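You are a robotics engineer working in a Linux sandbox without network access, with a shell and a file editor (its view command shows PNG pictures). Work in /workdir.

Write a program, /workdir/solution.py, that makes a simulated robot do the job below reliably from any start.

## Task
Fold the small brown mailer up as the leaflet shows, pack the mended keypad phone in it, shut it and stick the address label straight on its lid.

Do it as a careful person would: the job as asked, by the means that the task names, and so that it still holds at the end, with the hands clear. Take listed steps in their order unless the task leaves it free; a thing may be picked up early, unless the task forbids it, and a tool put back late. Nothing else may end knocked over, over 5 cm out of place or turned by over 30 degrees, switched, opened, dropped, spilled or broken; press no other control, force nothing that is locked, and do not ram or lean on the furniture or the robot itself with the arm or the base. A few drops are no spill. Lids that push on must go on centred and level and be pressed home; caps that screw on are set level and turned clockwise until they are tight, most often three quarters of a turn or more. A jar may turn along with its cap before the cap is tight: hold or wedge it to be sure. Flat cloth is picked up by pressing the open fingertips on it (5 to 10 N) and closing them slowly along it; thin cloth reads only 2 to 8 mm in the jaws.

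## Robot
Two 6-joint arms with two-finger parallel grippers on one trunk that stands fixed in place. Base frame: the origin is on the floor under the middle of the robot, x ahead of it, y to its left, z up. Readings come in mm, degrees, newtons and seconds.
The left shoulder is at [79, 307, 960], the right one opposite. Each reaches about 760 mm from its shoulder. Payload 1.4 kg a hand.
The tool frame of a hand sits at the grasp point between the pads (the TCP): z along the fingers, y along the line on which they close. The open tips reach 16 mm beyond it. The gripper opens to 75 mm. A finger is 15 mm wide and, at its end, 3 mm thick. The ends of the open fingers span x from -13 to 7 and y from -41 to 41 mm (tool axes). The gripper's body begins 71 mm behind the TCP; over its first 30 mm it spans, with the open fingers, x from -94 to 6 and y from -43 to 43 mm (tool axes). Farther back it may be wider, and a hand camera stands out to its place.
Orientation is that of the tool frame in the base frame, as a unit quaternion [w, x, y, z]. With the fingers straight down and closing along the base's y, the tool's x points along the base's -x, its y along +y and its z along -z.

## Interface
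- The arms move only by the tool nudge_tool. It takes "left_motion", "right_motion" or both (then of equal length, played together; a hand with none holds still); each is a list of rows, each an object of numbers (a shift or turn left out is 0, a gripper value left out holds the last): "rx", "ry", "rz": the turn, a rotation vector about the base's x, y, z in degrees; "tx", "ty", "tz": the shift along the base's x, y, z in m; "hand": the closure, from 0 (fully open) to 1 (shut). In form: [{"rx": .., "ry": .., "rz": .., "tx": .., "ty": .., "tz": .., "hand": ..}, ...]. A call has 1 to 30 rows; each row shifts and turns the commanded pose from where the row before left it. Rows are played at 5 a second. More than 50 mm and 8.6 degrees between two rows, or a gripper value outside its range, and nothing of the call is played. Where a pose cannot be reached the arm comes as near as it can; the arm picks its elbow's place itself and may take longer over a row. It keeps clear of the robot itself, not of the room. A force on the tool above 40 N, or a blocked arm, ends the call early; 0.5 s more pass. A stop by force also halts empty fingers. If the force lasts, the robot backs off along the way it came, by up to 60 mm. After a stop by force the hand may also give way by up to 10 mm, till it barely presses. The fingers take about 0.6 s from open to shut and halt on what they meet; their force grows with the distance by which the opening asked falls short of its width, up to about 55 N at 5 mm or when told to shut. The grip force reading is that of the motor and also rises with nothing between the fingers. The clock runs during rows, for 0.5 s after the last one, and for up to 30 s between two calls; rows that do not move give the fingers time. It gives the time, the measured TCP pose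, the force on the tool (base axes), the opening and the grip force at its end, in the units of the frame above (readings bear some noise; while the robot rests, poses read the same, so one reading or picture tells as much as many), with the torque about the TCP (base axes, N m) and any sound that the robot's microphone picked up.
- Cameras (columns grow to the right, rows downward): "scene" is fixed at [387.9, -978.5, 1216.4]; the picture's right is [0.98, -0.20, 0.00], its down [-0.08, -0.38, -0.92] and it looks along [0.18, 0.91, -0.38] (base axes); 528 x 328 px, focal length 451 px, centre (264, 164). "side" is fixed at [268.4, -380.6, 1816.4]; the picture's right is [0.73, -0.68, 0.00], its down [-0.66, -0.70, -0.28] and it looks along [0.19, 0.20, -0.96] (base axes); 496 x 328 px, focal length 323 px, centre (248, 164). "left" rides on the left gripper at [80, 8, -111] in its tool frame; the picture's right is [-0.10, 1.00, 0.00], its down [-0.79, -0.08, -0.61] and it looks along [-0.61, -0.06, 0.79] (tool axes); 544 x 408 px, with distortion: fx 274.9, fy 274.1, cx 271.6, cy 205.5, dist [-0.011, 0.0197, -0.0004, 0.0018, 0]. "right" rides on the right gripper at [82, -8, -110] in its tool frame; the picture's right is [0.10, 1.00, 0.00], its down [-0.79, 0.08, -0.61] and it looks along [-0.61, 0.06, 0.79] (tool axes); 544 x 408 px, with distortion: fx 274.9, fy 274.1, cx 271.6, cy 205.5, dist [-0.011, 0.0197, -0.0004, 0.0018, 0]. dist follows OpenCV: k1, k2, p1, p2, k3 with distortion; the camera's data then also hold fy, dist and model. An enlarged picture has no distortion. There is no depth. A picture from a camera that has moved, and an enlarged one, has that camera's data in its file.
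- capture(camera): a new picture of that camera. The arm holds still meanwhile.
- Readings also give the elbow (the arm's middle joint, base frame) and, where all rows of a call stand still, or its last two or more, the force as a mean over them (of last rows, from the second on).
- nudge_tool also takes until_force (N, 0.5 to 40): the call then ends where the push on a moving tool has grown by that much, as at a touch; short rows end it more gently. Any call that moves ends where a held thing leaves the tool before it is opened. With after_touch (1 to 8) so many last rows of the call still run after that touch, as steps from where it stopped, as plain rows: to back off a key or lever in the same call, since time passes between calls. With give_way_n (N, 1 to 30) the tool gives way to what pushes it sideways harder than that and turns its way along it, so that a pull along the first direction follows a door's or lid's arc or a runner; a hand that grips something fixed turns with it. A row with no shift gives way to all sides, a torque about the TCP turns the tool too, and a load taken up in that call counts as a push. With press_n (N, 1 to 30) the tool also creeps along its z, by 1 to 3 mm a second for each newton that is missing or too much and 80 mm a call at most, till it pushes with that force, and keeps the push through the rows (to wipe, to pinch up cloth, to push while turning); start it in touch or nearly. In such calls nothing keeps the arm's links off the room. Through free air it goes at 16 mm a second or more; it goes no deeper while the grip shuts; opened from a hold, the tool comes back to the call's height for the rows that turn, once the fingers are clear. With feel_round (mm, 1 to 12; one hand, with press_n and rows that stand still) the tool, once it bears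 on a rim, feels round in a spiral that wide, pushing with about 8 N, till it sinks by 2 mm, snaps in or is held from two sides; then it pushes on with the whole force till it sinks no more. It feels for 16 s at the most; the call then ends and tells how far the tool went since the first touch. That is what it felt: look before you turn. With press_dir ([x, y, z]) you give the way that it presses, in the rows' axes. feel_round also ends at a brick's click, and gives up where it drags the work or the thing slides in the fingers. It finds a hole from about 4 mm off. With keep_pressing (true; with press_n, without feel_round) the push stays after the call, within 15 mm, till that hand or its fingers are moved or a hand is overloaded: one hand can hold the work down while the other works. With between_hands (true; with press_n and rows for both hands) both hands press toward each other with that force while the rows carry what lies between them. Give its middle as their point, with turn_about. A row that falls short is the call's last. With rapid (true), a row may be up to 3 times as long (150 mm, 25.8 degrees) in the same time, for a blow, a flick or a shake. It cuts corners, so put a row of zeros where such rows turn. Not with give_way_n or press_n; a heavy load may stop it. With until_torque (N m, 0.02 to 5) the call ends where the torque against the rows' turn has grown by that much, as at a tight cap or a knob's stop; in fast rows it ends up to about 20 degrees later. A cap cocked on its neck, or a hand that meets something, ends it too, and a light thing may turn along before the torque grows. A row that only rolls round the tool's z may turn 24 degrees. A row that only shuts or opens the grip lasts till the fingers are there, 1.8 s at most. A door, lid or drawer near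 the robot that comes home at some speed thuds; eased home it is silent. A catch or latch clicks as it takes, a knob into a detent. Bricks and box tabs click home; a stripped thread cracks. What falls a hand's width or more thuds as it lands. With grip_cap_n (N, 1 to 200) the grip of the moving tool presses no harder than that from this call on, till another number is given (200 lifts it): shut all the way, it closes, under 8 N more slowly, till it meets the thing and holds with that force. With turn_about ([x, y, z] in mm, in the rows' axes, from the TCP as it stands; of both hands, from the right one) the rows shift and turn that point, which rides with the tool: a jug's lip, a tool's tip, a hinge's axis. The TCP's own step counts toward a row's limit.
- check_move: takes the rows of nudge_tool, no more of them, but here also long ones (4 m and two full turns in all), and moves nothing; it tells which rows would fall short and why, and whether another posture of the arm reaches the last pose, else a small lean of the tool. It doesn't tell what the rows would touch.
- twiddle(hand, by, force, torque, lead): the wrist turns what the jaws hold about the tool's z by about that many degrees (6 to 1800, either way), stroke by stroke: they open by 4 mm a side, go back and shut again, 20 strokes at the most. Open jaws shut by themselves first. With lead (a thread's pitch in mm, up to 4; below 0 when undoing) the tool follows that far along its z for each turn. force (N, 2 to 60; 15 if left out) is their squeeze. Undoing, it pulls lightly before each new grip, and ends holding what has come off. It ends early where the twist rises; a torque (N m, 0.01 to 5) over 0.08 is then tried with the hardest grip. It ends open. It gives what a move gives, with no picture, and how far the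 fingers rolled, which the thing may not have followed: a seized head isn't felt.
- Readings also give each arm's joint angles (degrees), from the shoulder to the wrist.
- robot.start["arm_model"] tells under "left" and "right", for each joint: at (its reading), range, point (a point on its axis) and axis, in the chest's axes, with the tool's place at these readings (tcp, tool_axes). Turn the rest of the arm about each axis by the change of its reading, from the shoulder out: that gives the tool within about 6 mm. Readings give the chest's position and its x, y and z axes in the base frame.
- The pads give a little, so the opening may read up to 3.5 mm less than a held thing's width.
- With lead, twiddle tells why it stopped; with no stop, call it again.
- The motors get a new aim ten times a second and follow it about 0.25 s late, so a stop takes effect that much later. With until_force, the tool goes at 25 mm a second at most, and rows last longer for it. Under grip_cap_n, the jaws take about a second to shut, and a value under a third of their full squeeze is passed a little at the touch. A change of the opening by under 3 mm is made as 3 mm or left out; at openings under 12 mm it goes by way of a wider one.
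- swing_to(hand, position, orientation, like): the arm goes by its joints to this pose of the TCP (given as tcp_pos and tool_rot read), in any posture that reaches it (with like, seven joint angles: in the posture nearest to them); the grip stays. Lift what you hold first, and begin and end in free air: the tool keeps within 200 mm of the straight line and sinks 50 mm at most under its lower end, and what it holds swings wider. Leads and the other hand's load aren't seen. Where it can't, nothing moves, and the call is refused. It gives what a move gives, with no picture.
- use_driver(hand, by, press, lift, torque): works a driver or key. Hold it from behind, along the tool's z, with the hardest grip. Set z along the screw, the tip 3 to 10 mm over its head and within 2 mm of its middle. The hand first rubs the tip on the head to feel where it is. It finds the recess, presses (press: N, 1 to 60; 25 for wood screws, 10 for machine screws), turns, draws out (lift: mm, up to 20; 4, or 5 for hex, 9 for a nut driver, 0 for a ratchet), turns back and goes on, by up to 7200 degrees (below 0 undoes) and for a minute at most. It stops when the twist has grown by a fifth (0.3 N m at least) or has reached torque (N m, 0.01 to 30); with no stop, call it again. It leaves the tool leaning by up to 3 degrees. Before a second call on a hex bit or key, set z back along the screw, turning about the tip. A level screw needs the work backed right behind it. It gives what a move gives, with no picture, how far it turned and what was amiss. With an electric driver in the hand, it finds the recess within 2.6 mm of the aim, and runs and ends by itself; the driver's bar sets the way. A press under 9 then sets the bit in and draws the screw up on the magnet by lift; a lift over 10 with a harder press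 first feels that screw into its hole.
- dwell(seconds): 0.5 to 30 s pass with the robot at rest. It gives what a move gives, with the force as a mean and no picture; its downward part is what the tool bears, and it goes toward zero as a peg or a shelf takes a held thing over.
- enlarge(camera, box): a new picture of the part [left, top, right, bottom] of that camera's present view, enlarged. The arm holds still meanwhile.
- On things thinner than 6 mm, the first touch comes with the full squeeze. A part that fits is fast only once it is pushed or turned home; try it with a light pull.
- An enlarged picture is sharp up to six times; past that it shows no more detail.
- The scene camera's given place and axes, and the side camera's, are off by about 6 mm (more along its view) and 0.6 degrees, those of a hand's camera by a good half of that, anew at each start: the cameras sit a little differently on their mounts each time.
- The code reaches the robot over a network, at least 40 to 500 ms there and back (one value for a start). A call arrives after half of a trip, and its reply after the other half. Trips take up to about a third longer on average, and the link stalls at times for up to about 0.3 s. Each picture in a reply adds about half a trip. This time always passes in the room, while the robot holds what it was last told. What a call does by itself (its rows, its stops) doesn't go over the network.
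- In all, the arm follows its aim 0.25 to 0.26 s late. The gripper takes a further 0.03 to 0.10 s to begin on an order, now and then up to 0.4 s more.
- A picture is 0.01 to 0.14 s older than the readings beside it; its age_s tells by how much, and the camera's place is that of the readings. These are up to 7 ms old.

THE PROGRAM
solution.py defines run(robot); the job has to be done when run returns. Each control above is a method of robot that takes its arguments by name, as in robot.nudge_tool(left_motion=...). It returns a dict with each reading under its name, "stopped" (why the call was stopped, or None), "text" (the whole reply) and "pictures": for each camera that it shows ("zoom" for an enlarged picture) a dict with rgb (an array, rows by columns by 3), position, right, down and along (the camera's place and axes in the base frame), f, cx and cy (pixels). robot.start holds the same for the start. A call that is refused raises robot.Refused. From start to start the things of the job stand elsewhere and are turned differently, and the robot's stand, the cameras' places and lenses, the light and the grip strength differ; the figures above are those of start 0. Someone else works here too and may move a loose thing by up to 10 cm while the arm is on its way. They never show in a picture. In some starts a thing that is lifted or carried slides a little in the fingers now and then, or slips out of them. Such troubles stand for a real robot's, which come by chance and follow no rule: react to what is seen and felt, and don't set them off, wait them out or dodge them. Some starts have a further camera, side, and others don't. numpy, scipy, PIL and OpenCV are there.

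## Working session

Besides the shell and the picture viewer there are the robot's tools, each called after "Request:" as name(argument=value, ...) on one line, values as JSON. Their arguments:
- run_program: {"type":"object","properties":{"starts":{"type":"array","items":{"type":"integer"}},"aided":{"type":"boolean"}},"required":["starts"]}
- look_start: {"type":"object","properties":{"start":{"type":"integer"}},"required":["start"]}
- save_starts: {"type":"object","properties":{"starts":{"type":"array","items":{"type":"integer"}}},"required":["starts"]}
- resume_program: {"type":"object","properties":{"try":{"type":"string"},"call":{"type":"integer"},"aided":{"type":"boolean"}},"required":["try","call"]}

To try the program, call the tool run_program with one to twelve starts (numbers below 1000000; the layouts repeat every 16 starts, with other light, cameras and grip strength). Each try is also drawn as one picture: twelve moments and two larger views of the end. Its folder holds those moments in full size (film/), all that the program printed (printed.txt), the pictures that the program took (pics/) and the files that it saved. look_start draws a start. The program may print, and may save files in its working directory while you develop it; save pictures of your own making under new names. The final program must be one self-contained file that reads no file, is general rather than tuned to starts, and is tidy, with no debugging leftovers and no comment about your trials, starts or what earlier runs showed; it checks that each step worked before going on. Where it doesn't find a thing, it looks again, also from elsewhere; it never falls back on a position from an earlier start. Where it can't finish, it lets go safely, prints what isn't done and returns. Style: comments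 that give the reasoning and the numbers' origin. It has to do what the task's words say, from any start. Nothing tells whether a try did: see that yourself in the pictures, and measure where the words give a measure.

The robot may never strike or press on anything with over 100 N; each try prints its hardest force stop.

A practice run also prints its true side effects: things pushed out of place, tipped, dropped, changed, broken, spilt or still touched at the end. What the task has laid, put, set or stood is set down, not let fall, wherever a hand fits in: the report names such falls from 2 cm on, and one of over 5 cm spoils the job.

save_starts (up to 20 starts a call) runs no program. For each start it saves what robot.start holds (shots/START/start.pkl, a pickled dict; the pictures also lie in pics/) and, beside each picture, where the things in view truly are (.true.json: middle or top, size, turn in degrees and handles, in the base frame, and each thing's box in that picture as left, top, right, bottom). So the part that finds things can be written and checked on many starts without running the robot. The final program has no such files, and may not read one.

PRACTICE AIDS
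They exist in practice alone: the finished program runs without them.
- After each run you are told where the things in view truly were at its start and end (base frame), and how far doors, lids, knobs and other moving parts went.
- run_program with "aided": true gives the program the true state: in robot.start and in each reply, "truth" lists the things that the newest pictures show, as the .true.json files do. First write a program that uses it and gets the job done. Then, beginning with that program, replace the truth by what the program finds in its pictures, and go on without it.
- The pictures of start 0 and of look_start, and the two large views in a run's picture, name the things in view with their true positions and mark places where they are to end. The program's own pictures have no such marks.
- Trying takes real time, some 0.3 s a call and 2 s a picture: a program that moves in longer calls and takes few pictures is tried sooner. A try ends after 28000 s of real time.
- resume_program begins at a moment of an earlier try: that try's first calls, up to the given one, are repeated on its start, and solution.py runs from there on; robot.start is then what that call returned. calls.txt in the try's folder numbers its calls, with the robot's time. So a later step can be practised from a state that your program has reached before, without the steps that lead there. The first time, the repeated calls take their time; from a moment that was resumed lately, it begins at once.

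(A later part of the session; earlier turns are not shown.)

```bash
cd /workdir && ls -la . src dev tools && wc -l src/*.py dev/*.py && cat src/10_geometry.py src/20_card.py
```

```text
.:
total 88
drwxr-xr-x 10 agent agent  4096 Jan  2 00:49 .
drwxr-xr-x 22 root  root   4096 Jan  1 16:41 ..
drwxr-xr-x  3 agent agent  4096 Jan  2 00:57 dev
drwxr-xr-x  2 agent agent  4096 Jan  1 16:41 pics
drwxr-xr-x 84 agent agent  4096 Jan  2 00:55 runs
drwxr-xr-x 18 agent agent  4096 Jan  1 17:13 shots
-rw-r--r--  1 agent agent 49072 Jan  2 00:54 solution.py
drwxr-xr-x  2 agent agent  4096 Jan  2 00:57 src
drwxr-xr-x  3 agent agent  4096 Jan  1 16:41 start0
drwxr-xr-x  2 agent agent  4096 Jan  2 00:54 tools
drwxr-xr-x  2 agent agent  4096 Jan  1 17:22 view

dev:
total 180
drwxr-xr-x  3 agent agent  4096 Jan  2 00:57 .
drwxr-xr-x 10 agent agent  4096 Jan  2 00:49 ..
drwxr-xr-x  2 agent agent  4096 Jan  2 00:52 __pycache__
-rw-r--r--  1 agent agent  2944 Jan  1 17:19 base.py
-rw-r--r--  1 agent agent  3036 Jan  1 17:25 blank.py
-rw-r--r--  1 agent agent  2628 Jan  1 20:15 card.py
-rw-r--r--  1 agent agent  1176 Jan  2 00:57 data.py
-rw-r--r--  1 agent agent  3628 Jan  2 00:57 devtools.py
-rw-r--r--  1 agent agent   286 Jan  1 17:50 ex.py
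-rw-r--r--  1 agent agent  3522 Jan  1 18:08 geo.py
-rw-r--r--  1 agent agent 46785 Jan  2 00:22 job.py
-rw-r--r--  1 agent agent   442 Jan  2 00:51 old_solution.py
-rw-r--r--  1 agent agent  5499 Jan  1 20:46 plan.py
-rw-r--r--  1 agent agent 12512 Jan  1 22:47 rig.py
-rw-r--r--  1 agent agent 56616 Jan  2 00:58 sol.py
-rw-r--r--  1 agent agent  6961 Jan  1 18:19 steps.py

src:
total 80
drwxr-xr-x  2 agent agent  4096 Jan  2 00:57 .
drwxr-xr-x 10 agent agent  4096 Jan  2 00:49 ..
-rw-r--r--  1 agent agent  5024 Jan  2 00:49 10_geometry.py
-rw-r--r--  1 agent agent  3738 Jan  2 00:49 20_card.py
-rw-r--r--  1 agent agent 13497 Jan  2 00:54 30_arm.py
-rw-r--r--  1 agent agent  8741 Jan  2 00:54 40_room.py
-rw-r--r--  1 agent agent  5323 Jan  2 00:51 45_moves.py
-rw-r--r--  1 agent agent  9606 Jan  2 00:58 50_views.py
-rw-r--r--  1 agent agent  7016 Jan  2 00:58 55_things.py
-rw-r--r--  1 agent agent  3602 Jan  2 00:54 70_survey.py

tools:
total 64
drwxr-xr-x  2 agent agent 4096 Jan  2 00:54 .
drwxr-xr-x 10 agent agent 4096 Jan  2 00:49 ..
-rw-r--r--  1 agent agent  699 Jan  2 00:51 build.py
-rwxr-xr-x  1 agent agent  216 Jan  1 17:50 dry.sh
-rw-r--r--  1 agent agent  538 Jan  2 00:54 ed.py
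-rw-r--r--  1 agent agent 2844 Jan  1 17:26 fitarm.py
-rw-r--r--  1 agent agent 2940 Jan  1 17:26 fitarm2.py
-rw-r--r--  1 agent agent 2422 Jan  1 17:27 fitarm3.py
-rw-r--r--  1 agent agent 1901 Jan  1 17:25 fric.py
-rwxr-xr-x  1 agent agent  255 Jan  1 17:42 last.sh
-rw-r--r--  1 agent agent  941 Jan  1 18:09 layouts.py
-rw-r--r--  1 agent agent  525 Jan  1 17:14 mont.py
-rw-r--r--  1 agent agent  850 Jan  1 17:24 outl.py
-rw-r--r--  1 agent agent  870 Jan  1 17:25 pnp.py
-rw-r--r--  1 agent agent  572 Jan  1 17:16 rect.py
-rw-r--r--  1 agent agent  916 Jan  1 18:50 scan.py
   152 src/10_geometry.py
    66 src/20_card.py
   257 src/30_arm.py
   153 src/40_room.py
    92 src/45_moves.py
   175 src/50_views.py
   122 src/55_things.py
    67 src/70_survey.py
    58 dev/base.py
    43 dev/blank.py
    37 dev/card.py
    18 dev/data.py
    61 dev/devtools.py
     7 dev/ex.py
    69 dev/geo.py
   527 dev/job.py
     7 dev/old_solution.py
    82 dev/plan.py
   198 dev/rig.py
  1086 dev/sol.py
    94 dev/steps.py
  3371 total
"""Fold the mailer, pack the phone, shut the lid and stick the address label on it.

The hand cameras first find the flat blank, whose known outline also calibrates both arms. From then on the
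program goes round one loop: look at the mailer (its place and the angle of every crease), pick the first step of
the leaflet that is not yet done, plan it against a model of arms, card and surroundings, and do it. So every step
is checked by the next look, and repeated where it did not take.

Units are mm, degrees and N. A pose is a 4x4 matrix. The mailer's frame has its origin in the middle of the base's
upper face, X to the right wall, Y to the back wall and Z up. "side" is +1 for right and -1 for left.
"""
import cv2
import numpy as np
from scipy.optimize import least_squares
from scipy.spatial import cKDTree
from scipy.spatial.transform import Rotation

RAD = np.pi / 180
EX, EY, EZ = np.eye(3)
TABLE = 740.0  # height of the bench, as the fixed cameras see it; the calibration refers both arms to it
CARD = 3.0  # thickness of the card


class Failed(Exception):
    """A step cannot be planned, or did not go as planned."""


# ---------------------------------------------------------------------------------------------------- geometry
def unit(v):
    v = np.asarray(v, float)
    return v / (np.linalg.norm(v, axis=-1, keepdims=True) + 1e-12)


def sin(degrees):
    return np.sin(np.radians(degrees))


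def cos(degrees):
    return np.cos(np.radians(degrees))


def wrap(degrees):
    return (degrees + 180) % 360 - 180


def from_rotvec(v):
    return cv2.Rodrigues(np.asarray(v, float))[0]


def rot(axis, degrees):
    return from_rotvec(unit(axis) * degrees * RAD)


def pose(R=None, p=(0, 0, 0)):
    T = np.eye(4)
    T[:3, 3] = p
    if R is not None:
        T[:3, :3] = R
    return T


def level(x, y, yaw, z=TABLE + CARD):
    """Pose of something that lies level; by default at the height of the mailer's frame."""
    return pose(rot(EZ, yaw), (x, y, z))


def xy_yaw(T):
    return np.array([T[0, 3], T[1, 3], np.arctan2(T[1, 0], T[0, 0]) / RAD])


def inv(T):
    return pose(T[:3, :3].T, -T[:3, :3].T @ T[:3, 3])


def apply(T, points):
    return np.asarray(points, float) @ T[:3, :3].T + T[:3, 3]


def shift(T, by):
    return pose(T[:3, :3], T[:3, 3] + by)


def about(point, axis, degrees):
    """The turn about a line."""
    R = rot(axis, degrees)
    return pose(R, point - R @ np.asarray(point, float))


def diff(A, B):
    """Shift and rotation vector (radians) that lead from B to A."""
    return np.r_[A[:3, 3] - B[:3, 3], Rotation.from_matrix(A[:3, :3] @ B[:3, :3].T).as_rotvec()]


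def line(A, B, step=30, turn=6):
    """Poses from after A up to B, at most step and turn apart."""
    d = diff(B, A)
    n = int(np.ceil(max(1, np.linalg.norm(d[:3]) / step, np.linalg.norm(d[3:]) / RAD / turn)))
    return [pose(from_rotvec(d[3:] * k / n) @ A[:3, :3], A[:3, 3] + d[:3] * k / n) for k in range(1, n + 1)]


def axes(z, x):
    """The rotation with this z axis and an x axis as near to x as can be."""
    z = unit(z)
    x = unit(x - z * np.dot(x, z))
    return np.stack([x, np.cross(z, x), z], 1)


def between(table, u):
    """The row u of a table of key values; a fractional u lies between two rows."""
    return np.array([np.interp(u, np.arange(len(table)), column) for column in np.transpose(table)])


def mirrored(half):
    """A whole outline from its right half."""
    return np.array(list(half) + [(-x, y) for x, y in half[::-1] if x], float)


def rectangle(length, width):
    return np.array([(1, -1), (1, 1), (-1, 1), (-1, -1)]) * (length / 2, width / 2)


def lifted(points, z=0.0):
    points = np.asarray(points, float)
    return np.concatenate([points, np.full(points.shape[:-1] + (1,), z)], -1)


def edge_samples(outline, step):
    """Points along an anticlockwise outline, and the way it runs at each."""
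    points, along = [], []
    for a, b in zip(outline, np.roll(outline, -1, 0)):
        length = np.linalg.norm(b - a)
        n = max(1, int(length / step)) * (length >= 5)
        points += [a + (b - a) * (k + 0.5) / n for k in range(n)]
        along += [(b - a) / length] * n
    return lifted(points), lifted(along)


class Outline:
    """A flat shape with a table of the distance to its edge (below 0 inside), at 1 mm."""
    MARGIN = 70

    def __init__(self, points):
        self.points = np.array(points, float)
        self.low = np.floor(self.points.min(0)) - self.MARGIN
        size = np.ceil(self.points.max(0) + self.MARGIN - self.low).astype(int)
        mask = np.zeros(size[::-1] * 2, np.uint8)
        cv2.fillPoly(mask, [np.int32((self.points - self.low) * 32)], 1, shift=4)
        inside, outside = (cv2.distanceTransform(m, cv2.DIST_L2, cv2.DIST_MASK_PRECISE) for m in (mask, 1 - mask))
        self.field = (outside - inside)[::2, ::2].T / 2

    def distance(self, p):
        i, j = (np.clip(np.rint(p[..., k] - self.low[k]), 0, self.field.shape[k] - 1).astype(int) for k in (0, 1))
        return self.field[i, j]


# ---------------------------------------------------------------------------------------------------- the mailer
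# The cut of the blank, measured in pictures taken from straight above: its right half, from the thumb notch in the
# front wall round to the middle of the tuck flap.
BLANK = mirrored([
    (0, -91.1), (5.6, -92.6), (9.6, -96.6), (11.1, -102), (90.8, -102), (90.8, -100), (114, -98.4), (140, -84.4),
    (140, -60.5), (137, -57.3), (137, -55.1), (142, -55.1), (142, -51.6), (194.3, -48.5), (194.3, -38),
    (196.4, -36.5), (196.4, -20.5), (194.3, -19), (194.3, 19), (196.4, 20.5), (196.4, 36.5), (194.3, 38),
    (194.3, 48.5), (142, 51.6), (142, 55.1), (137, 55.1), (137, 57.3), (140, 60.5), (140, 84.4), (114, 98.4),
    (90.8, 100), (90.8, 101.5), (83, 101.5), (83, 105.5), (89, 106.8), (100, 113.9), (109.6, 126.3), (116.4, 139.3),
    (121, 149.3), (121, 186.5), (82.4, 200.2), (82.4, 206.3), (77.5, 206.3), (77.5, 228.5), (75.2, 235.8),
    (70.8, 242), (64.6, 246.2), (57.5, 248.4), (0, 248.4)])
LETTER = {1: "R", -1: "L"}


class Panel:
    """A stiff part of the blank. It hangs on its parent by a crease through `hinge`, and lies toward `outward`."""

    def __init__(self, parent, hinge, outward, points):
        self.parent, self.outline = parent, Outline(points)
        self.hinge = np.array([*hinge, -CARD / 2])
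        self.axis = np.array([outward[1], -outward[0], 0.0])


def cut_panels():
    """Parents come before their children. A crease reads 0 when flat and 90 when folded up."""
    panels = {
        "base": Panel(None, (0, 0), (0, 1), rectangle(186, 108)),
        "front": Panel("base", (0, -54), (0, -1), mirrored([(0, -91), (8, -94), (11, -102), (90.8, -102), (90.8, -54)])),
        "back": Panel("base", (0, 54), (0, 1), mirrored([(90.8, 54), (90.8, 101.7)])),
        "lid": Panel("back", (0, 102), (0, 1), mirrored([(82.4, 102), (82.4, 206.5)])),
        "tuck": Panel("lid", (0, 207), (0, 1), mirrored(
            [(77.5, 207), (77.5, 228.5), (75.2, 235.8), (70.8, 242), (64.6, 246.2), (57.5, 248.4)]))}
    ear = [(90, 57.3), (137, 57.3), (140, 60.5), (140, 84.4), (114, 98.4), (90, 100)]
    # On either side: front and back ear, outer wall, wall top, inner wall with its two tabs, and the lid's wing.
    halves = {
        "fear": ("front", 90, [(x, -y) for x, y in ear[::-1]]),
        "bear": ("back", 90, ear),
        "out": ("base", 93, [(93, -55.1), (141, -55.1), (141, 55.1), (93, 55.1)]),
        "top": ("out", 141, [(141, -51.6), (148, -51.3), (148, 51.3), (141, 51.6)]),
        "in": ("top", 148, [(148, -51.3), (194.3, -48.5), (194.3, -38), (196.4, -36.5), (196.4, -20.5), (194.3, -19),
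                            (194.3, 19), (196.4, 20.5), (196.4, 36.5), (194.3, 38), (194.3, 48.5), (148, 51.3)]),
        "wing": ("lid", 82, [(82, 105.5), (89, 106.8), (100, 113.9), (109.6, 126.3), (116.4, 139.3), (121, 149.3),
                             (121, 186.5), (82, 200.2)])}
    for side, letter in LETTER.items():
        for name, (parent, x, points) in halves.items():
            panels[letter + name] = Panel(letter + parent if parent in halves else parent, (side * x, 0), (side, 0),
                                          [(side * a, b) for a, b in points[::side]])
    return panels


PANELS = cut_panels()
CREASES = list(PANELS)[1:]


def frames(angles):
    """For each panel, the pose that takes a point of the flat blank to the mailer's frame.

    The angle "tilt" rocks the whole mailer about the front crease.
    """
    out = {"base": about((0, -54, -CARD), EX, angles.get("tilt", 0))}
    for name in CREASES:
        panel = PANELS[name]
        out[name] = out[panel.parent] @ about(panel.hinge, panel.axis, angles.get(name, 0))
    return out
```

```bash
cd /workdir && cat src/30_arm.py src/40_room.py src/45_moves.py
```

```text
# ---------------------------------------------------------------------------------------------------- the arms
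HANDS = {-1: "left", 1: "right"}
JOINTS = [0, 1, 3, 4, 5, 6]  # the third of the seven readings belongs to no joint
OPEN = 75.0
TIP = np.array([0, 0, 16.0])  # the point between the fingertips, in the tool's frame
# What the joints do under load, from the readings beside camera poses: the servo's stiffness (N m per radian), the
# give of the link that no reading shows (radians per N m), its slack, and the lag that friction usually causes.
SERVO = np.array([80, 80, 80, 10, 10, 10.0])
GIVE = np.array([0, 0.045, -0.07, 0.72, 0.85, 0]) * RAD
SLACK = np.array([-0.165, -0.07, -0.04, -0.02, -0.06, -0.03]) * RAD
FRICTION = np.array([0.2, 1.0, 0.95, 0.75, 0.7, 0.6]) * RAD
MASSES = np.array([1.47, 0.98, 0.47, 0.40, 0.55])  # kg: upper arm, forearm, two wrist links, gripper
SHOULDER_TILT = -0.9  # both shoulder mounts nod by about this much


def place(R, p, point=TIP):
    """Tool poses with the rotations R that put a point of the tool at p. Takes whole arrays."""
    R = np.asarray(R)
    p = np.asarray(p, float) - (R @ np.asarray(point, float)[..., None])[..., 0]
    T = np.zeros(p.shape[:-1] + (4, 4))
    T[..., :3, :3], T[..., :3, 3], T[..., 3, 3] = R, p, 1
    return T


def read_pose(reply, hand):
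    w, x, y, z = reply[hand + "_tool_rot"]
    return pose(Rotation.from_quat([x, y, z, w]).as_matrix(), reply[hand + "_tcp_pos"])


def camera_pose(picture):
    R = np.stack([picture["right"], picture["down"], picture["along"]], 1)
    return pose(Rotation.from_matrix(R).as_matrix(), picture["position"])


class Chain:
    """The arm as its readings see it. Joint angles are in radians."""

    def __init__(self, model, chest):
        self.home = np.radians(model["at"])[JOINTS]
        self.limits = np.radians(model["range"])[JOINTS]
        self.points = np.array(model["point"])[JOINTS] + chest
        self.axes = unit(np.array(model["axis"])[JOINTS])
        R = Rotation.from_matrix(np.array(model["tool_axes"]).T).as_matrix()
        self.tool = pose(R, np.array(model["tcp"]) + chest)

    def links(self, q):
        """The tool's pose, and a point on each joint's axis and its direction."""
        R, p, points, directions = np.eye(3), np.zeros(3), np.empty((6, 3)), np.empty((6, 3))
        for i in range(6):
            points[i], directions[i] = R @ self.points[i] + p, R @ self.axes[i]
            R = R @ from_rotvec(self.axes[i] * (q[i] - self.home[i]))
            p = points[i] - R @ self.points[i]
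        return pose(R, p) @ self.tool, points, directions

    def forward(self, q):
        return self.links(q)[0]

    def jacobian(self, q):
        T, points, directions = self.links(q)
        return T, np.vstack([np.cross(directions, T[:3, 3] - points).T, directions.T])

    def inverse(self, T, q, limited=True):
        """Joint angles for T, from q on, and the mm that they fall short (a radian counts as 200 mm)."""
        weights = np.array([1, 1, 1, 200, 200, 200.0])
        for _ in range(40):
            now, J = self.jacobian(q)
            error, J = diff(T, now) * weights, J * weights[:, None]
            if np.abs(error).max() < 0.01:
                break
            step = np.linalg.solve(J.T @ J + 10 * np.eye(6), J.T @ error)
            q = q + step * min(1, 0.4 / np.abs(step).max())
            q = np.clip(q, *self.limits.T) if limited else q
        return q, np.linalg.norm(error)


class Arm:
    """One soft arm: where its tool truly is, and what to command so that it gets somewhere and pushes there.

    A joint stops short of its command by its friction, and gives way to a load like a spring. Both are added to
    the commands beforehand, which makes the arm exact in free air and lets it press with a chosen force.
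    """

    def __init__(self, side, start):
        self.side, self.name = side, HANDS[side]
        self.chain = Chain(start["arm_model"][self.name], np.round(start["chest position"], -1))
        self.read(start)
        self.command_q = self.q.copy()
        self.nominal_mount = inv(read_pose(start, self.name)) @ camera_pose(start["pictures"][self.name])
        self.offset, self.friction = np.zeros(6), FRICTION.copy()
        self.doubt = np.tile(np.diag([0.15, 0.3]) ** 2 * RAD ** 2, (6, 1, 1))  # of offset and friction
        self.opening, self.load, self.travelled = OPEN, np.zeros(9), np.zeros(6)
        self.calibrate(np.eye(18)[16] * SHOULDER_TILT)
        self.restart(start)

    def calibrate(self, x):
        """x: six joint zeros, shift and turn of the camera's mount, shift and turn of the shoulder."""
        shoulder = pose(None, self.chain.points[0])
        self.zero = x[:6] * RAD
        self.mount = self.nominal_mount @ pose(from_rotvec(x[9:12] * RAD), x[6:9])
        self.base = shoulder @ pose(from_rotvec(x[15:18] * RAD), x[12:15]) @ inv(shoulder)
        self.goal, self.goal_q = self.pose(), self.q.copy()

    def read(self, reply):
        rough = np.radians(reply[self.name + "_joint angles"])[JOINTS]
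        self.q = self.chain.inverse(read_pose(reply, self.name), rough, limited=False)[0]
        self.width = reply[self.name + "_width"]

    def restart(self, reply):
        """After a stop, the robot takes the place it has reached for its command, though not exactly."""
        self.command, self.command_q = read_pose(reply, self.name), self.q.copy()
        self.goal, self.goal_q = self.pose(), self.q.copy()
        self.heading, self.adrift = np.zeros(6), True

    def gravity(self, q):
        T, points, directions = self.chain.links(q)
        centres = np.array([points[1:3].mean(0), points[2:4].mean(0), points[4], points[5], apply(T, (-45, 0, -110))])
        borne = MASSES * (np.arange(1, 6) >= np.arange(6)[:, None])
        lever = ((centres - points[:, None]) * borne[..., None]).sum(1) / 1000
        return -9.81 * (directions[:, 0] * lever[:, 1] - directions[:, 1] * lever[:, 0])

    def friction_at(self, q):
        """The shoulder's friction grows with the weight it bears."""
        return self.friction + np.eye(6)[1] * 0.13 * RAD * (abs(self.gravity(q)[1]) - 7)

    def bent(self):
        """The joint angles with the give and slack that the readings miss."""
        lag, friction = self.command_q - self.q, self.friction_at(self.q)
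        torque = SERVO * (lag - self.offset - np.clip(lag - self.offset, -friction, friction))
        return self.q + GIVE * (self.gravity(self.q) - torque) + SLACK * np.clip(lag / FRICTION, -1, 1)

    def pose(self):
        return self.base @ self.chain.forward(self.bent() + self.zero)

    def compliance(self, point):
        """How far a point of the tool gives way, in mm per N."""
        T, J = self.chain.jacobian(self.q)
        moves = J[:3] + np.cross(J[3:].T, T[:3, :3] @ point).T
        return moves @ np.diag(1 / SERVO + GIVE) @ moves.T / 1000

    def plan(self, path, loads):
        """The poses to command for a path of true poses. A load is force, point of the tool, and torque (N mm)."""
        q, resting, heading, travelled, commands = self.goal_q, self.q, self.heading, np.zeros(6), []
        for T, load in zip(path, loads):
            q, short = self.chain.inverse(inv(self.base) @ T, q + self.zero + GIVE * self.gravity(q))
            if short > 15:
                raise Failed(f"the {self.name} arm does not reach")
            q = q - self.zero - GIVE * self.gravity(q)
            step = q - resting
            moving = np.abs(step) > 0.12 * RAD
            travelled = np.where(moving & (np.sign(step) != heading), 0, travelled) + np.abs(step) * moving
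            heading, resting = np.where(moving, np.sign(step), heading), np.where(moving, q, resting)
            wrench = np.r_[load[:3], np.cross(T[:3, :3] @ load[3:6], load[:3]) + load[6:]]
            spring = self.chain.jacobian(q)[1].T @ wrench / 1000 * (1 / SERVO + GIVE)
            commands.append(q + self.offset + heading * (0.9 * self.friction_at(q) - SLACK) + spring)
        state = dict(goal=path[-1], goal_q=q, heading=heading, travelled=travelled, load=loads[-1], command_q=commands[-1])
        return [self.chain.forward(c) for c in commands], state

    def learn(self):
        """After a move through free air, a Kalman filter per joint updates its offset and its friction."""
        lag = self.command_q - self.q - self.offset - self.heading * self.friction_at(self.q)
        self.doubt += np.diag([0.05, 0.03]) ** 2 * RAD ** 2
        for i in np.flatnonzero(self.travelled > 0.8 * RAD):
            seen = np.array([1, self.heading[i]])
            gain = self.doubt[i] @ seen / (seen @ self.doubt[i] @ seen + (0.2 * RAD) ** 2)
            self.offset[i] += gain[0] * np.clip(lag[i], -RAD, RAD)
            self.friction[i] += gain[1] * np.clip(lag[i], -RAD, RAD)
            self.doubt[i] -= np.outer(gain, seen @ self.doubt[i])


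def load(force, point=TIP, torque=(0, 0, 0)):
    """What a point of the tool is to exert."""
    return np.r_[force, point, torque].astype(float)


def padded(values, n):
    values = list(values)
    return values + values[-1:] * (n - len(values))


class Rig:
    """Both arms behind the robot's calls."""

    def __init__(self, robot):
        self.robot = robot
        self.arms = {side: Arm(side, robot.start) for side in HANDS}
        self.stopped, self.heard = None, ""

    def call(self, name, **arguments):
        reply = getattr(self.robot, name)(**arguments)
        dev_call(self, name, reply)  #DEV
        if "left_tcp_pos" in reply:
            for arm in self.arms.values():
                arm.read(reply)
        return reply

    def play(self, moves, rest=1, free=False, cap=None, resumes=4):
        """moves: arm -> (true poses, openings, loads), one row each; shorter lists hold their last value."""
        n = max(len(path) for path, _, _ in moves.values())
        moves = {arm: [padded(values, n) for values in move] for arm, move in moves.items()}
        plans = {arm: arm.plan(path, loads) for arm, (path, _, loads) in moves.items()}
        rows, source = {arm: [] for arm in moves}, []
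        for k in range(n):
            steps = {arm: diff(plan[k], plan[k - 1] if k else arm.command) for arm, (plan, _) in plans.items()}
            parts = int(np.ceil(max(max(1, np.linalg.norm(d[:3]) / 49, np.linalg.norm(d[3:]) / RAD / 8.5)
                                    for d in steps.values())))  # a row may have 50 mm and 8.6 degrees
            source += [k] * parts
            for arm, d in steps.items():
                row = np.r_[d[:3] / parts / 1000, d[3:] / RAD / parts, np.clip(1 - moves[arm][1][k] / OPEN, 0, 1)]
                rows[arm] += [dict(zip(("tx", "ty", "tz", "rx", "ry", "rz", "hand"), row.tolist()))] * parts
        source += [n - 1] * rest
        for arm, (plan, state) in plans.items():
            vars(arm).update(state, command=plan[-1], opening=moves[arm][1][-1])
            rows[arm] += [{"hand": rows[arm][-1]["hand"]}] * rest
        options, self.heard = {} if cap is None else {"grip_cap_n": cap}, ""
        for first in range(0, len(source), 30):
            reply = self.call("nudge_tool", **{a.name + "_motion": rows[a][first:first + 30] for a in moves}, **options)
            self.stopped, self.heard = reply["stopped"], self.heard + reply["text"]
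            if self.stopped:
                # A stop lets go of both arms' commands, also of an arm that only stood and pressed.
                for arm in self.arms.values():
                    if arm not in moves and arm.load[:3].any():
                        moves[arm] = [[arm.goal] * n, [arm.opening] * n, [arm.load] * n]
                    arm.restart(reply)
                # Card that slips off a finger counts as a thing lost, but is no reason to stop folding.
                if "left the tool" in self.stopped and resumes:
                    row = [int(word) for word in self.stopped.split() if word.isdigit()][:1] or [1]
                    k = source[min(first + row[0], len(source)) - 1]
                    left = {arm: [values[k:] for values in move] for arm, move in moves.items()}
                    self.play(left, rest, False, cap, resumes - 1)
                return
        for arm in moves:
            arm.adrift |= f"{arm.name} hand out of reach" in self.heard
            if free and arm.adrift and not arm.load[:3].any():
                self.anchor(arm)
            elif free:
                arm.learn()

    def anchor(self, arm):
        """Rows are relative, so after a stop the robot's command is not exactly known. A swing sets it anew."""
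        arm.command_q = arm.command_q - arm.offset
        arm.command = arm.chain.forward(arm.command_q)
        x, y, z, w = Rotation.from_matrix(arm.command[:3, :3]).as_quat().tolist()
        try:
            self.call("swing_to", hand=arm.name, position=arm.command[:3, 3].tolist(), orientation=[w, x, y, z],
                      like=np.insert(np.degrees(arm.command_q), 2, 0).tolist())
        except self.robot.Refused as refusal:
            dev_log("  swing refused", refusal)  #DEV
            arm.restart(self.call("dwell", seconds=0.5))
            return
        arm.offset, arm.adrift = np.zeros(6), False
        arm.doubt[:, 0], arm.doubt[:, :, 0], arm.doubt[:, 0, 0] = 0, 0, (0.15 * RAD) ** 2
        dev_log("  anchored", arm.name, *[(a.command_q - a.q) / RAD for a in self.arms.values()], verbose=True)  #DEV

    def dwell(self, seconds):
        self.call("dwell", seconds=seconds)


# ---------------------------------------------------------------------------------------------------- clearance
AHEAD = rot(EZ, -90)  # the mailer's axes when its front faces the robot
UPRIGHT = axes(-EZ, -EY)  # fingers down, closing along X, the camera toward the mailer's front


def hand_turn(side, angles):
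    """The tool's rotation in the mailer's axes, for arrays of (lean, back, spin).

    From UPRIGHT, spin swings the camera to the hand's own side, lean tips the wrist to that side, and back tips
    it toward the mailer's front.
    """
    angles = np.asarray(angles, float)
    turns = Rotation.from_euler("XYZ", angles.reshape(-1, 3)[:, [1, 0, 2]] * (1, side, side), degrees=True)
    return (turns.as_matrix() @ UPRIGHT).reshape(angles.shape[:-1] + (3, 3))


def posture(arm, T):
    """Closed-form inverse kinematics for whole arrays of poses, with the link lengths of the arm model.

    Gives the degrees that are left to the nearest joint limit, and points along wrist, forearm and upper arm.
    """
    upper, fore, wrist_link, s = 264.0, 252.2, 74.0, -arm.side
    shoulder, R = np.array([60, 300 * s, 960.0]), T[..., :3, :3]
    wrist = R @ (-44, 0, -166.3) + T[..., :3, 3] - shoulder
    x, z, outward = R[..., 0], R[..., 2], unit(wrist * (1, 1, 0))
    pitch = np.arctan2((z * outward).sum(-1), z[..., 2]) % (2 * np.pi)
    along = outward * np.sin(pitch)[..., None] + EZ * np.cos(pitch)[..., None]
    across = outward * np.cos(pitch)[..., None] - EZ * np.sin(pitch)[..., None]
    knuckle = wrist - wrist_link * along
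    r, h = (knuckle * outward).sum(-1) - 20, knuckle[..., 2]
    bend = np.arccos(np.clip((r * r + h * h - upper ** 2 - fore ** 2) / (2 * upper * fore), -1, 1))
    lift = np.arctan2(r, h) - np.arctan2(fore * np.sin(bend), upper + fore * np.cos(bend))
    q = np.stack([-s * np.arctan2(wrist[..., 1], wrist[..., 0]), lift, bend + 13.76 * RAD,
                  pitch - lift - bend - 13.76 * RAD, np.arccos(np.clip(-s * (z * np.cross(EZ, outward)).sum(-1), -1, 1)),
                  np.arctan2((x * np.cross(-s * z, across)).sum(-1), (x * across).sum(-1))], -1)
    margin = np.minimum(q - arm.chain.limits[:, 0], arm.chain.limits[:, 1] - q).min(-1) / RAD
    margin = np.minimum(margin, (upper + fore - np.hypot(r, h)) / 2)
    elbow = outward * (20 + upper * np.sin(lift))[..., None] + EZ * upper * np.cos(lift)[..., None]
    points = [wrist - across * 45, wrist - across * 70] + [knuckle + (elbow - knuckle) * t for t in np.linspace(0, 1, 6)]
    return margin, np.stack(points + [elbow * t for t in (0.75, 0.5, 0.25, 0)], -2) + shoulder


def hand_spheres():
    """The shut hand as spheres: centre, radius, the finger it moves with (-1, 0, 1), and the gap it should keep."""
    spheres = []
    for finger in (-1, 1):
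        for z in (13, 5, -5, -17, -30, -44, -60):  # a finger thickens toward its root, and its -x side slopes out
            r = 1.5 + (16 - z) * 0.1
            back = -5 if z > 10 else -13 - max(0, 4 - z) * 1.05
            spheres += [(x, finger * r, z, r + 1, finger, 3 * (z < -10))
                        for x in np.linspace(6 - r, back + r, int(max(2, (6 - back) / max(2 * r, 8) + 1)))]
    spheres += [(x, y, -85, 15, 0, 6) for x in (-80, -56, -32, -8) for y in (-30, -10, 10, 30)]  # rail
    spheres += [(-44, 0, z, 31, 0, 10) for z in (-110, -135, -160, -185)]  # motor
    spheres += [(x, 0, -113, 7, 0, 12) for x in (0, 20, 40, 60)] + [(88, 0, -120, 22, 0, 8)]  # camera on its stalk
    return np.array(spheres)


HAND = hand_spheres()
RADIUS = np.r_[HAND[:, 3], 33, 33, 42, [40] * 9]  # the hand's spheres, then those of the arm
KEEP = np.r_[HAND[:, 5], [12] * 12]  # 0 marks the fingertips
FINGER = np.r_[HAND[:, 4] != 0, [False] * 12]


def body(arm, T, opening):
    """The centres of the arm's spheres at the poses T, and the margin to its joint limits."""
    margin, links = posture(arm, T)
    local = HAND[:, :3] + np.asarray(opening, float)[..., None, None] / 2 * HAND[:, 4:5] * EY
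    return np.concatenate([local @ np.swapaxes(T[..., :3, :3], -1, -2) + T[..., None, :3, 3], links], -2), margin


def swept(arm, T, opening):
    """The space that an arm takes up over the poses T: a search tree for each size of sphere."""
    centres = body(arm, np.asarray(T), opening)[0].reshape(-1, len(RADIUS), 3)
    sizes = (0, 5, 10, 15, 22, 33, 42)
    return [(cKDTree(centres[:, (RADIUS > low) & (RADIUS <= high)].reshape(-1, 3)), high)
            for low, high in zip(sizes, sizes[1:])]


def block_gap(points, block):
    T, half = block
    return np.linalg.norm(np.maximum(np.abs(apply(inv(T), points)) - half, 0), axis=-1)


class Room:
    """What is known of the things on the bench, and the search for hand poses that keep clear of them."""

    def __init__(self):
        self.M = None  # the mailer's pose
        self.angles = dict.fromkeys(CREASES, 0.0)
        self.blocks = {"trunk": (pose(None, (0, 0, 426)), np.array([162, 900, 426]))}  # pose and half sizes

    def state(self, **changes):
        return {**self.angles, **changes}

    def spot(self, name, x, y, off, changes):
        """The point `off` mm off the outer face of a panel, at (x, y) of the flat blank, in the mailer's frame."""
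        return apply(frames(self.state(**changes))[name], (x, y, -CARD - off))

    def gaps(self, arm, T, opening, states=None, touch=(), other=()):
        """Spare room of each candidate path T[n], by what limits it. states: the creases at each pose of the paths.

        The fingers may meet the panels in `touch`; `other` is the space swept by the other arm.
        """
        centres, margin = body(arm, T, opening)
        need = RADIUS + KEEP
        gaps = {"reach": (margin - 6).min(-1) * 1.5, "bench": (centres[..., 2] - TABLE - need)[..., KEEP > 0].min((1, 2))}
        camera = centres[..., len(HAND) - 1:len(HAND), :]  # the one part of the hand that can meet its own upper arm
        gaps["own arm"] = np.linalg.norm(camera - centres[..., -5:, :], axis=-1).min((1, 2)) - 100
        for name, block in self.blocks.items():
            gaps[name] = (block_gap(centres, block) - need - 10).min((1, 2))
        states = [] if self.M is None else states or [self.angles]
        for k, angles in enumerate(states):
            points = centres[:, k:k + 1] if len(states) > 1 else centres
            for name, F in frames(angles).items():
                if F[2, 2] > 0.999 and abs(F[2, 3]) < CARD:  # it lies on the bench
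                    continue
                p = apply(inv(self.M @ F), points)
                gap = np.hypot(np.maximum(PANELS[name].outline.distance(p), 0),
                               np.maximum(np.abs(p[..., 2] + CARD / 2) - CARD / 2, 0)) - need
                gap = np.where(KEEP == 0, 99, gap + 12 * FINGER) if name in touch else gap + 8 * (KEEP == 0)
                gaps[name] = np.minimum(gaps.get(name, 99), gap.min((1, 2)))
        for tree, radius in other:
            gap = (tree.query(centres, distance_upper_bound=100)[0] - radius - RADIUS - 14).min((1, 2))
            gaps["other arm"] = np.minimum(gaps.get("other arm", 99), gap)
        return gaps

    def spare(self, *arguments, **options):
        return np.min(list(self.gaps(*arguments, **options).values()), 0)

    def best(self, arm, make, like, span, opening, states=None, touch=(), other=(), pull=6):
        """Searches like +- span for the numbers whose path make(x), in the mailer's frame, has the most room.

        10 mm to spare are enough; beyond that, numbers near `like` win. Gives the path and the numbers.
        """
        like, span, rng = np.array(like, float), np.array(span, float), np.random.default_rng(0)
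        tries = np.vstack([0 * like, rng.uniform(-1, 1, (160, len(like))) * (span > 0)])
        for generation in range(5):
            if generation == 0 and self.spare(arm, self.M @ make(like[None]), opening, states, touch, other)[0] >= 10:
                kept = tries[:1]
                break
            spare = self.spare(arm, self.M @ make(like + tries * span), opening, states, touch, other)
            kept = tries[np.argsort(pull * np.sqrt((tries ** 2).mean(1)) - np.minimum(spare, 10))[:10]]
            noise = rng.normal(0, 0.25 * 0.7 ** generation, (80, len(like)))
            tries = np.vstack([kept, np.clip(np.repeat(kept, 8, 0) + noise, -1, 1) * (span > 0)])
        x = like + kept[0] * span
        path = make(x[None])
        gaps = {name: gap[0] for name, gap in self.gaps(arm, self.M @ path, opening, states, touch, other).items()}
        dev_plan(self, arm, x, gaps)  #DEV
        if min(gaps.values()) < -15 or gaps["reach"] < -6:
            raise Failed(f"no room for the {arm.name} hand ({min(gaps, key=gaps.get)})")
        return path[0], x


# ---------------------------------------------------------------------------------------------------- moving
class Mover(Room):
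    """Moves of the hands that all steps share."""

    def __init__(self, robot):
        super().__init__()
        self.rig = Rig(robot)
        self.arms = self.rig.arms

    def tip(self, arm, point=TIP):
        """Where a point of the tool is, in the mailer's frame."""
        return apply(inv(self.M) @ arm.pose(), point)

    def together(self, moves, **options):
        """moves: arm -> (poses, opening, force). Opening and force are one value or a list; None keeps the opening."""
        full = {}
        for arm, (path, opening, force) in moves.items():
            loads = [f if len(f) == 9 else load(f) for f in np.atleast_2d(np.zeros(3) if force is None else force)]
            full[arm] = (path, np.atleast_1d(arm.opening if opening is None else opening), loads)
        self.rig.play(full, **options)

    def go(self, arm, path, opening=None, force=None, **options):
        self.together({arm: (path, opening, force)}, **options)

    def stay(self, arm, rows, opening=None, force=None, **options):
        self.go(arm, [arm.goal] * rows, opening, force, **options)

    def via(self, arm, keys, step=8, turn=5, opening=None, force=None, **options):
        """Straight from one key pose to the next."""
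        path, openings = [arm.goal], [arm.opening]
        for T, width in zip(keys, np.broadcast_to(arm.opening if opening is None else opening, len(keys))):
            part = line(path[-1], T, step, turn)
            path += part
            openings += list(np.linspace(openings[-1], width, len(part) + 1)[1:])
        self.go(arm, path[1:], openings[1:], force, **options)

    def route(self, arm, goal, opening, other):
        """The shortest of some detours (higher, farther out, nearer) that is clear: poses, openings and spare room."""
        def numbers(T):
            back, lean, spin = Rotation.from_matrix(AHEAD.T @ T[:3, :3] @ UPRIGHT.T).as_euler("XYZ", degrees=True)
            return np.r_[apply(T, TIP), lean * arm.side, back, wrap(spin * arm.side - 30) + 30]  # as the wrist turns

        def poses(x):
            return place(AHEAD @ hand_turn(arm.side, x[..., 3:]), x[..., :3])

        start, end, routes = numbers(arm.goal), numbers(goal), []
        for height in (0, 800, 850, 900, 960):
            a, b = (np.r_[x[:2], max(x[2], height), x[3:]] for x in (start, end))
            routes += [(start, a, (a + b) / 2 - (near, arm.side * out, 0, 0, 0, 0), b, end)
                       for out in (0, 80, 160) for near in (0, 90)]
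        routes = np.array(routes)
        widths = np.array([arm.opening, arm.opening, (arm.opening + opening) / 2, opening, opening])
        t = np.linspace(0, 1, 7)[1:, None]
        samples = poses((routes[:, :-1, None] * (1 - t) + routes[:, 1:, None] * t).reshape(len(routes), -1, 6))
        sampled_widths = np.interp(np.arange(1, 25) / 6, range(5), widths)
        spare = self.spare(arm, samples[:1], sampled_widths, other=other)
        if spare[0] < 8:
            spare = self.spare(arm, samples, sampled_widths, other=other)
        lengths = np.linalg.norm(np.diff(routes[:len(spare), :, :3], axis=1), axis=-1).sum(1)
        k = np.argmax(np.minimum(spare, 8) - lengths / 100)
        path, openings = [], []
        for i, (a, b) in enumerate(zip(routes[k], routes[k][1:])):
            n = int(np.ceil(max(np.linalg.norm((b - a)[:3]) / 40, np.abs(b - a)[3:].sum() / 9)))
            path += list(poses(np.linspace(a, b, n + 1)[1:])) if n else []
            openings += list(np.linspace(widths[i], widths[i + 1], n + 1)[1:])
        dev_route(self, arm, samples[k:k + 1], sampled_widths, other, spare[k])  #DEV
        return path or [goal], openings[:-1] + [opening], spare[k]

    def standing(self, arm):
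        return swept(arm, [arm.goal], arm.opening)

    def travel(self, arm, goal, opening=None, **options):
        path, openings, spare = self.route(arm, goal, arm.opening if opening is None else opening,
                                           self.standing(self.arms[-arm.side]))
        if spare < -25:
            raise Failed(f"no way for the {arm.name} hand")
        self.go(arm, path, openings, **{"free": True, **options})

    def travel_both(self, goals, opening, **options):
        """goals: side -> pose. The hands go at the same time if they stay apart, else one after the other."""
        routes = {self.arms[side]: self.route(self.arms[side], T, opening, ()) for side, T in goals.items()}
        n = max(len(path) for path, _, _ in routes.values())
        a, b = (body(arm, np.array(padded(path, n)), padded(widths, n))[0] for arm, (path, widths, _) in routes.items())
        apart = (np.linalg.norm(a[:, :, None] - b[:, None], axis=-1) - RADIUS - RADIUS[:, None]).min()
        if apart > 20 and min(spare for _, _, spare in routes.values()) > -25:
            self.together({arm: (path, widths, None) for arm, (path, widths, _) in routes.items()}, free=True, **options)
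            return
        blocked = {s: self.route(self.arms[s], T, opening, self.standing(self.arms[-s]))[2] for s, T in goals.items()}
        for side in sorted(goals, key=blocked.get, reverse=True):
            self.travel(self.arms[side], goals[side], opening, **options)
```

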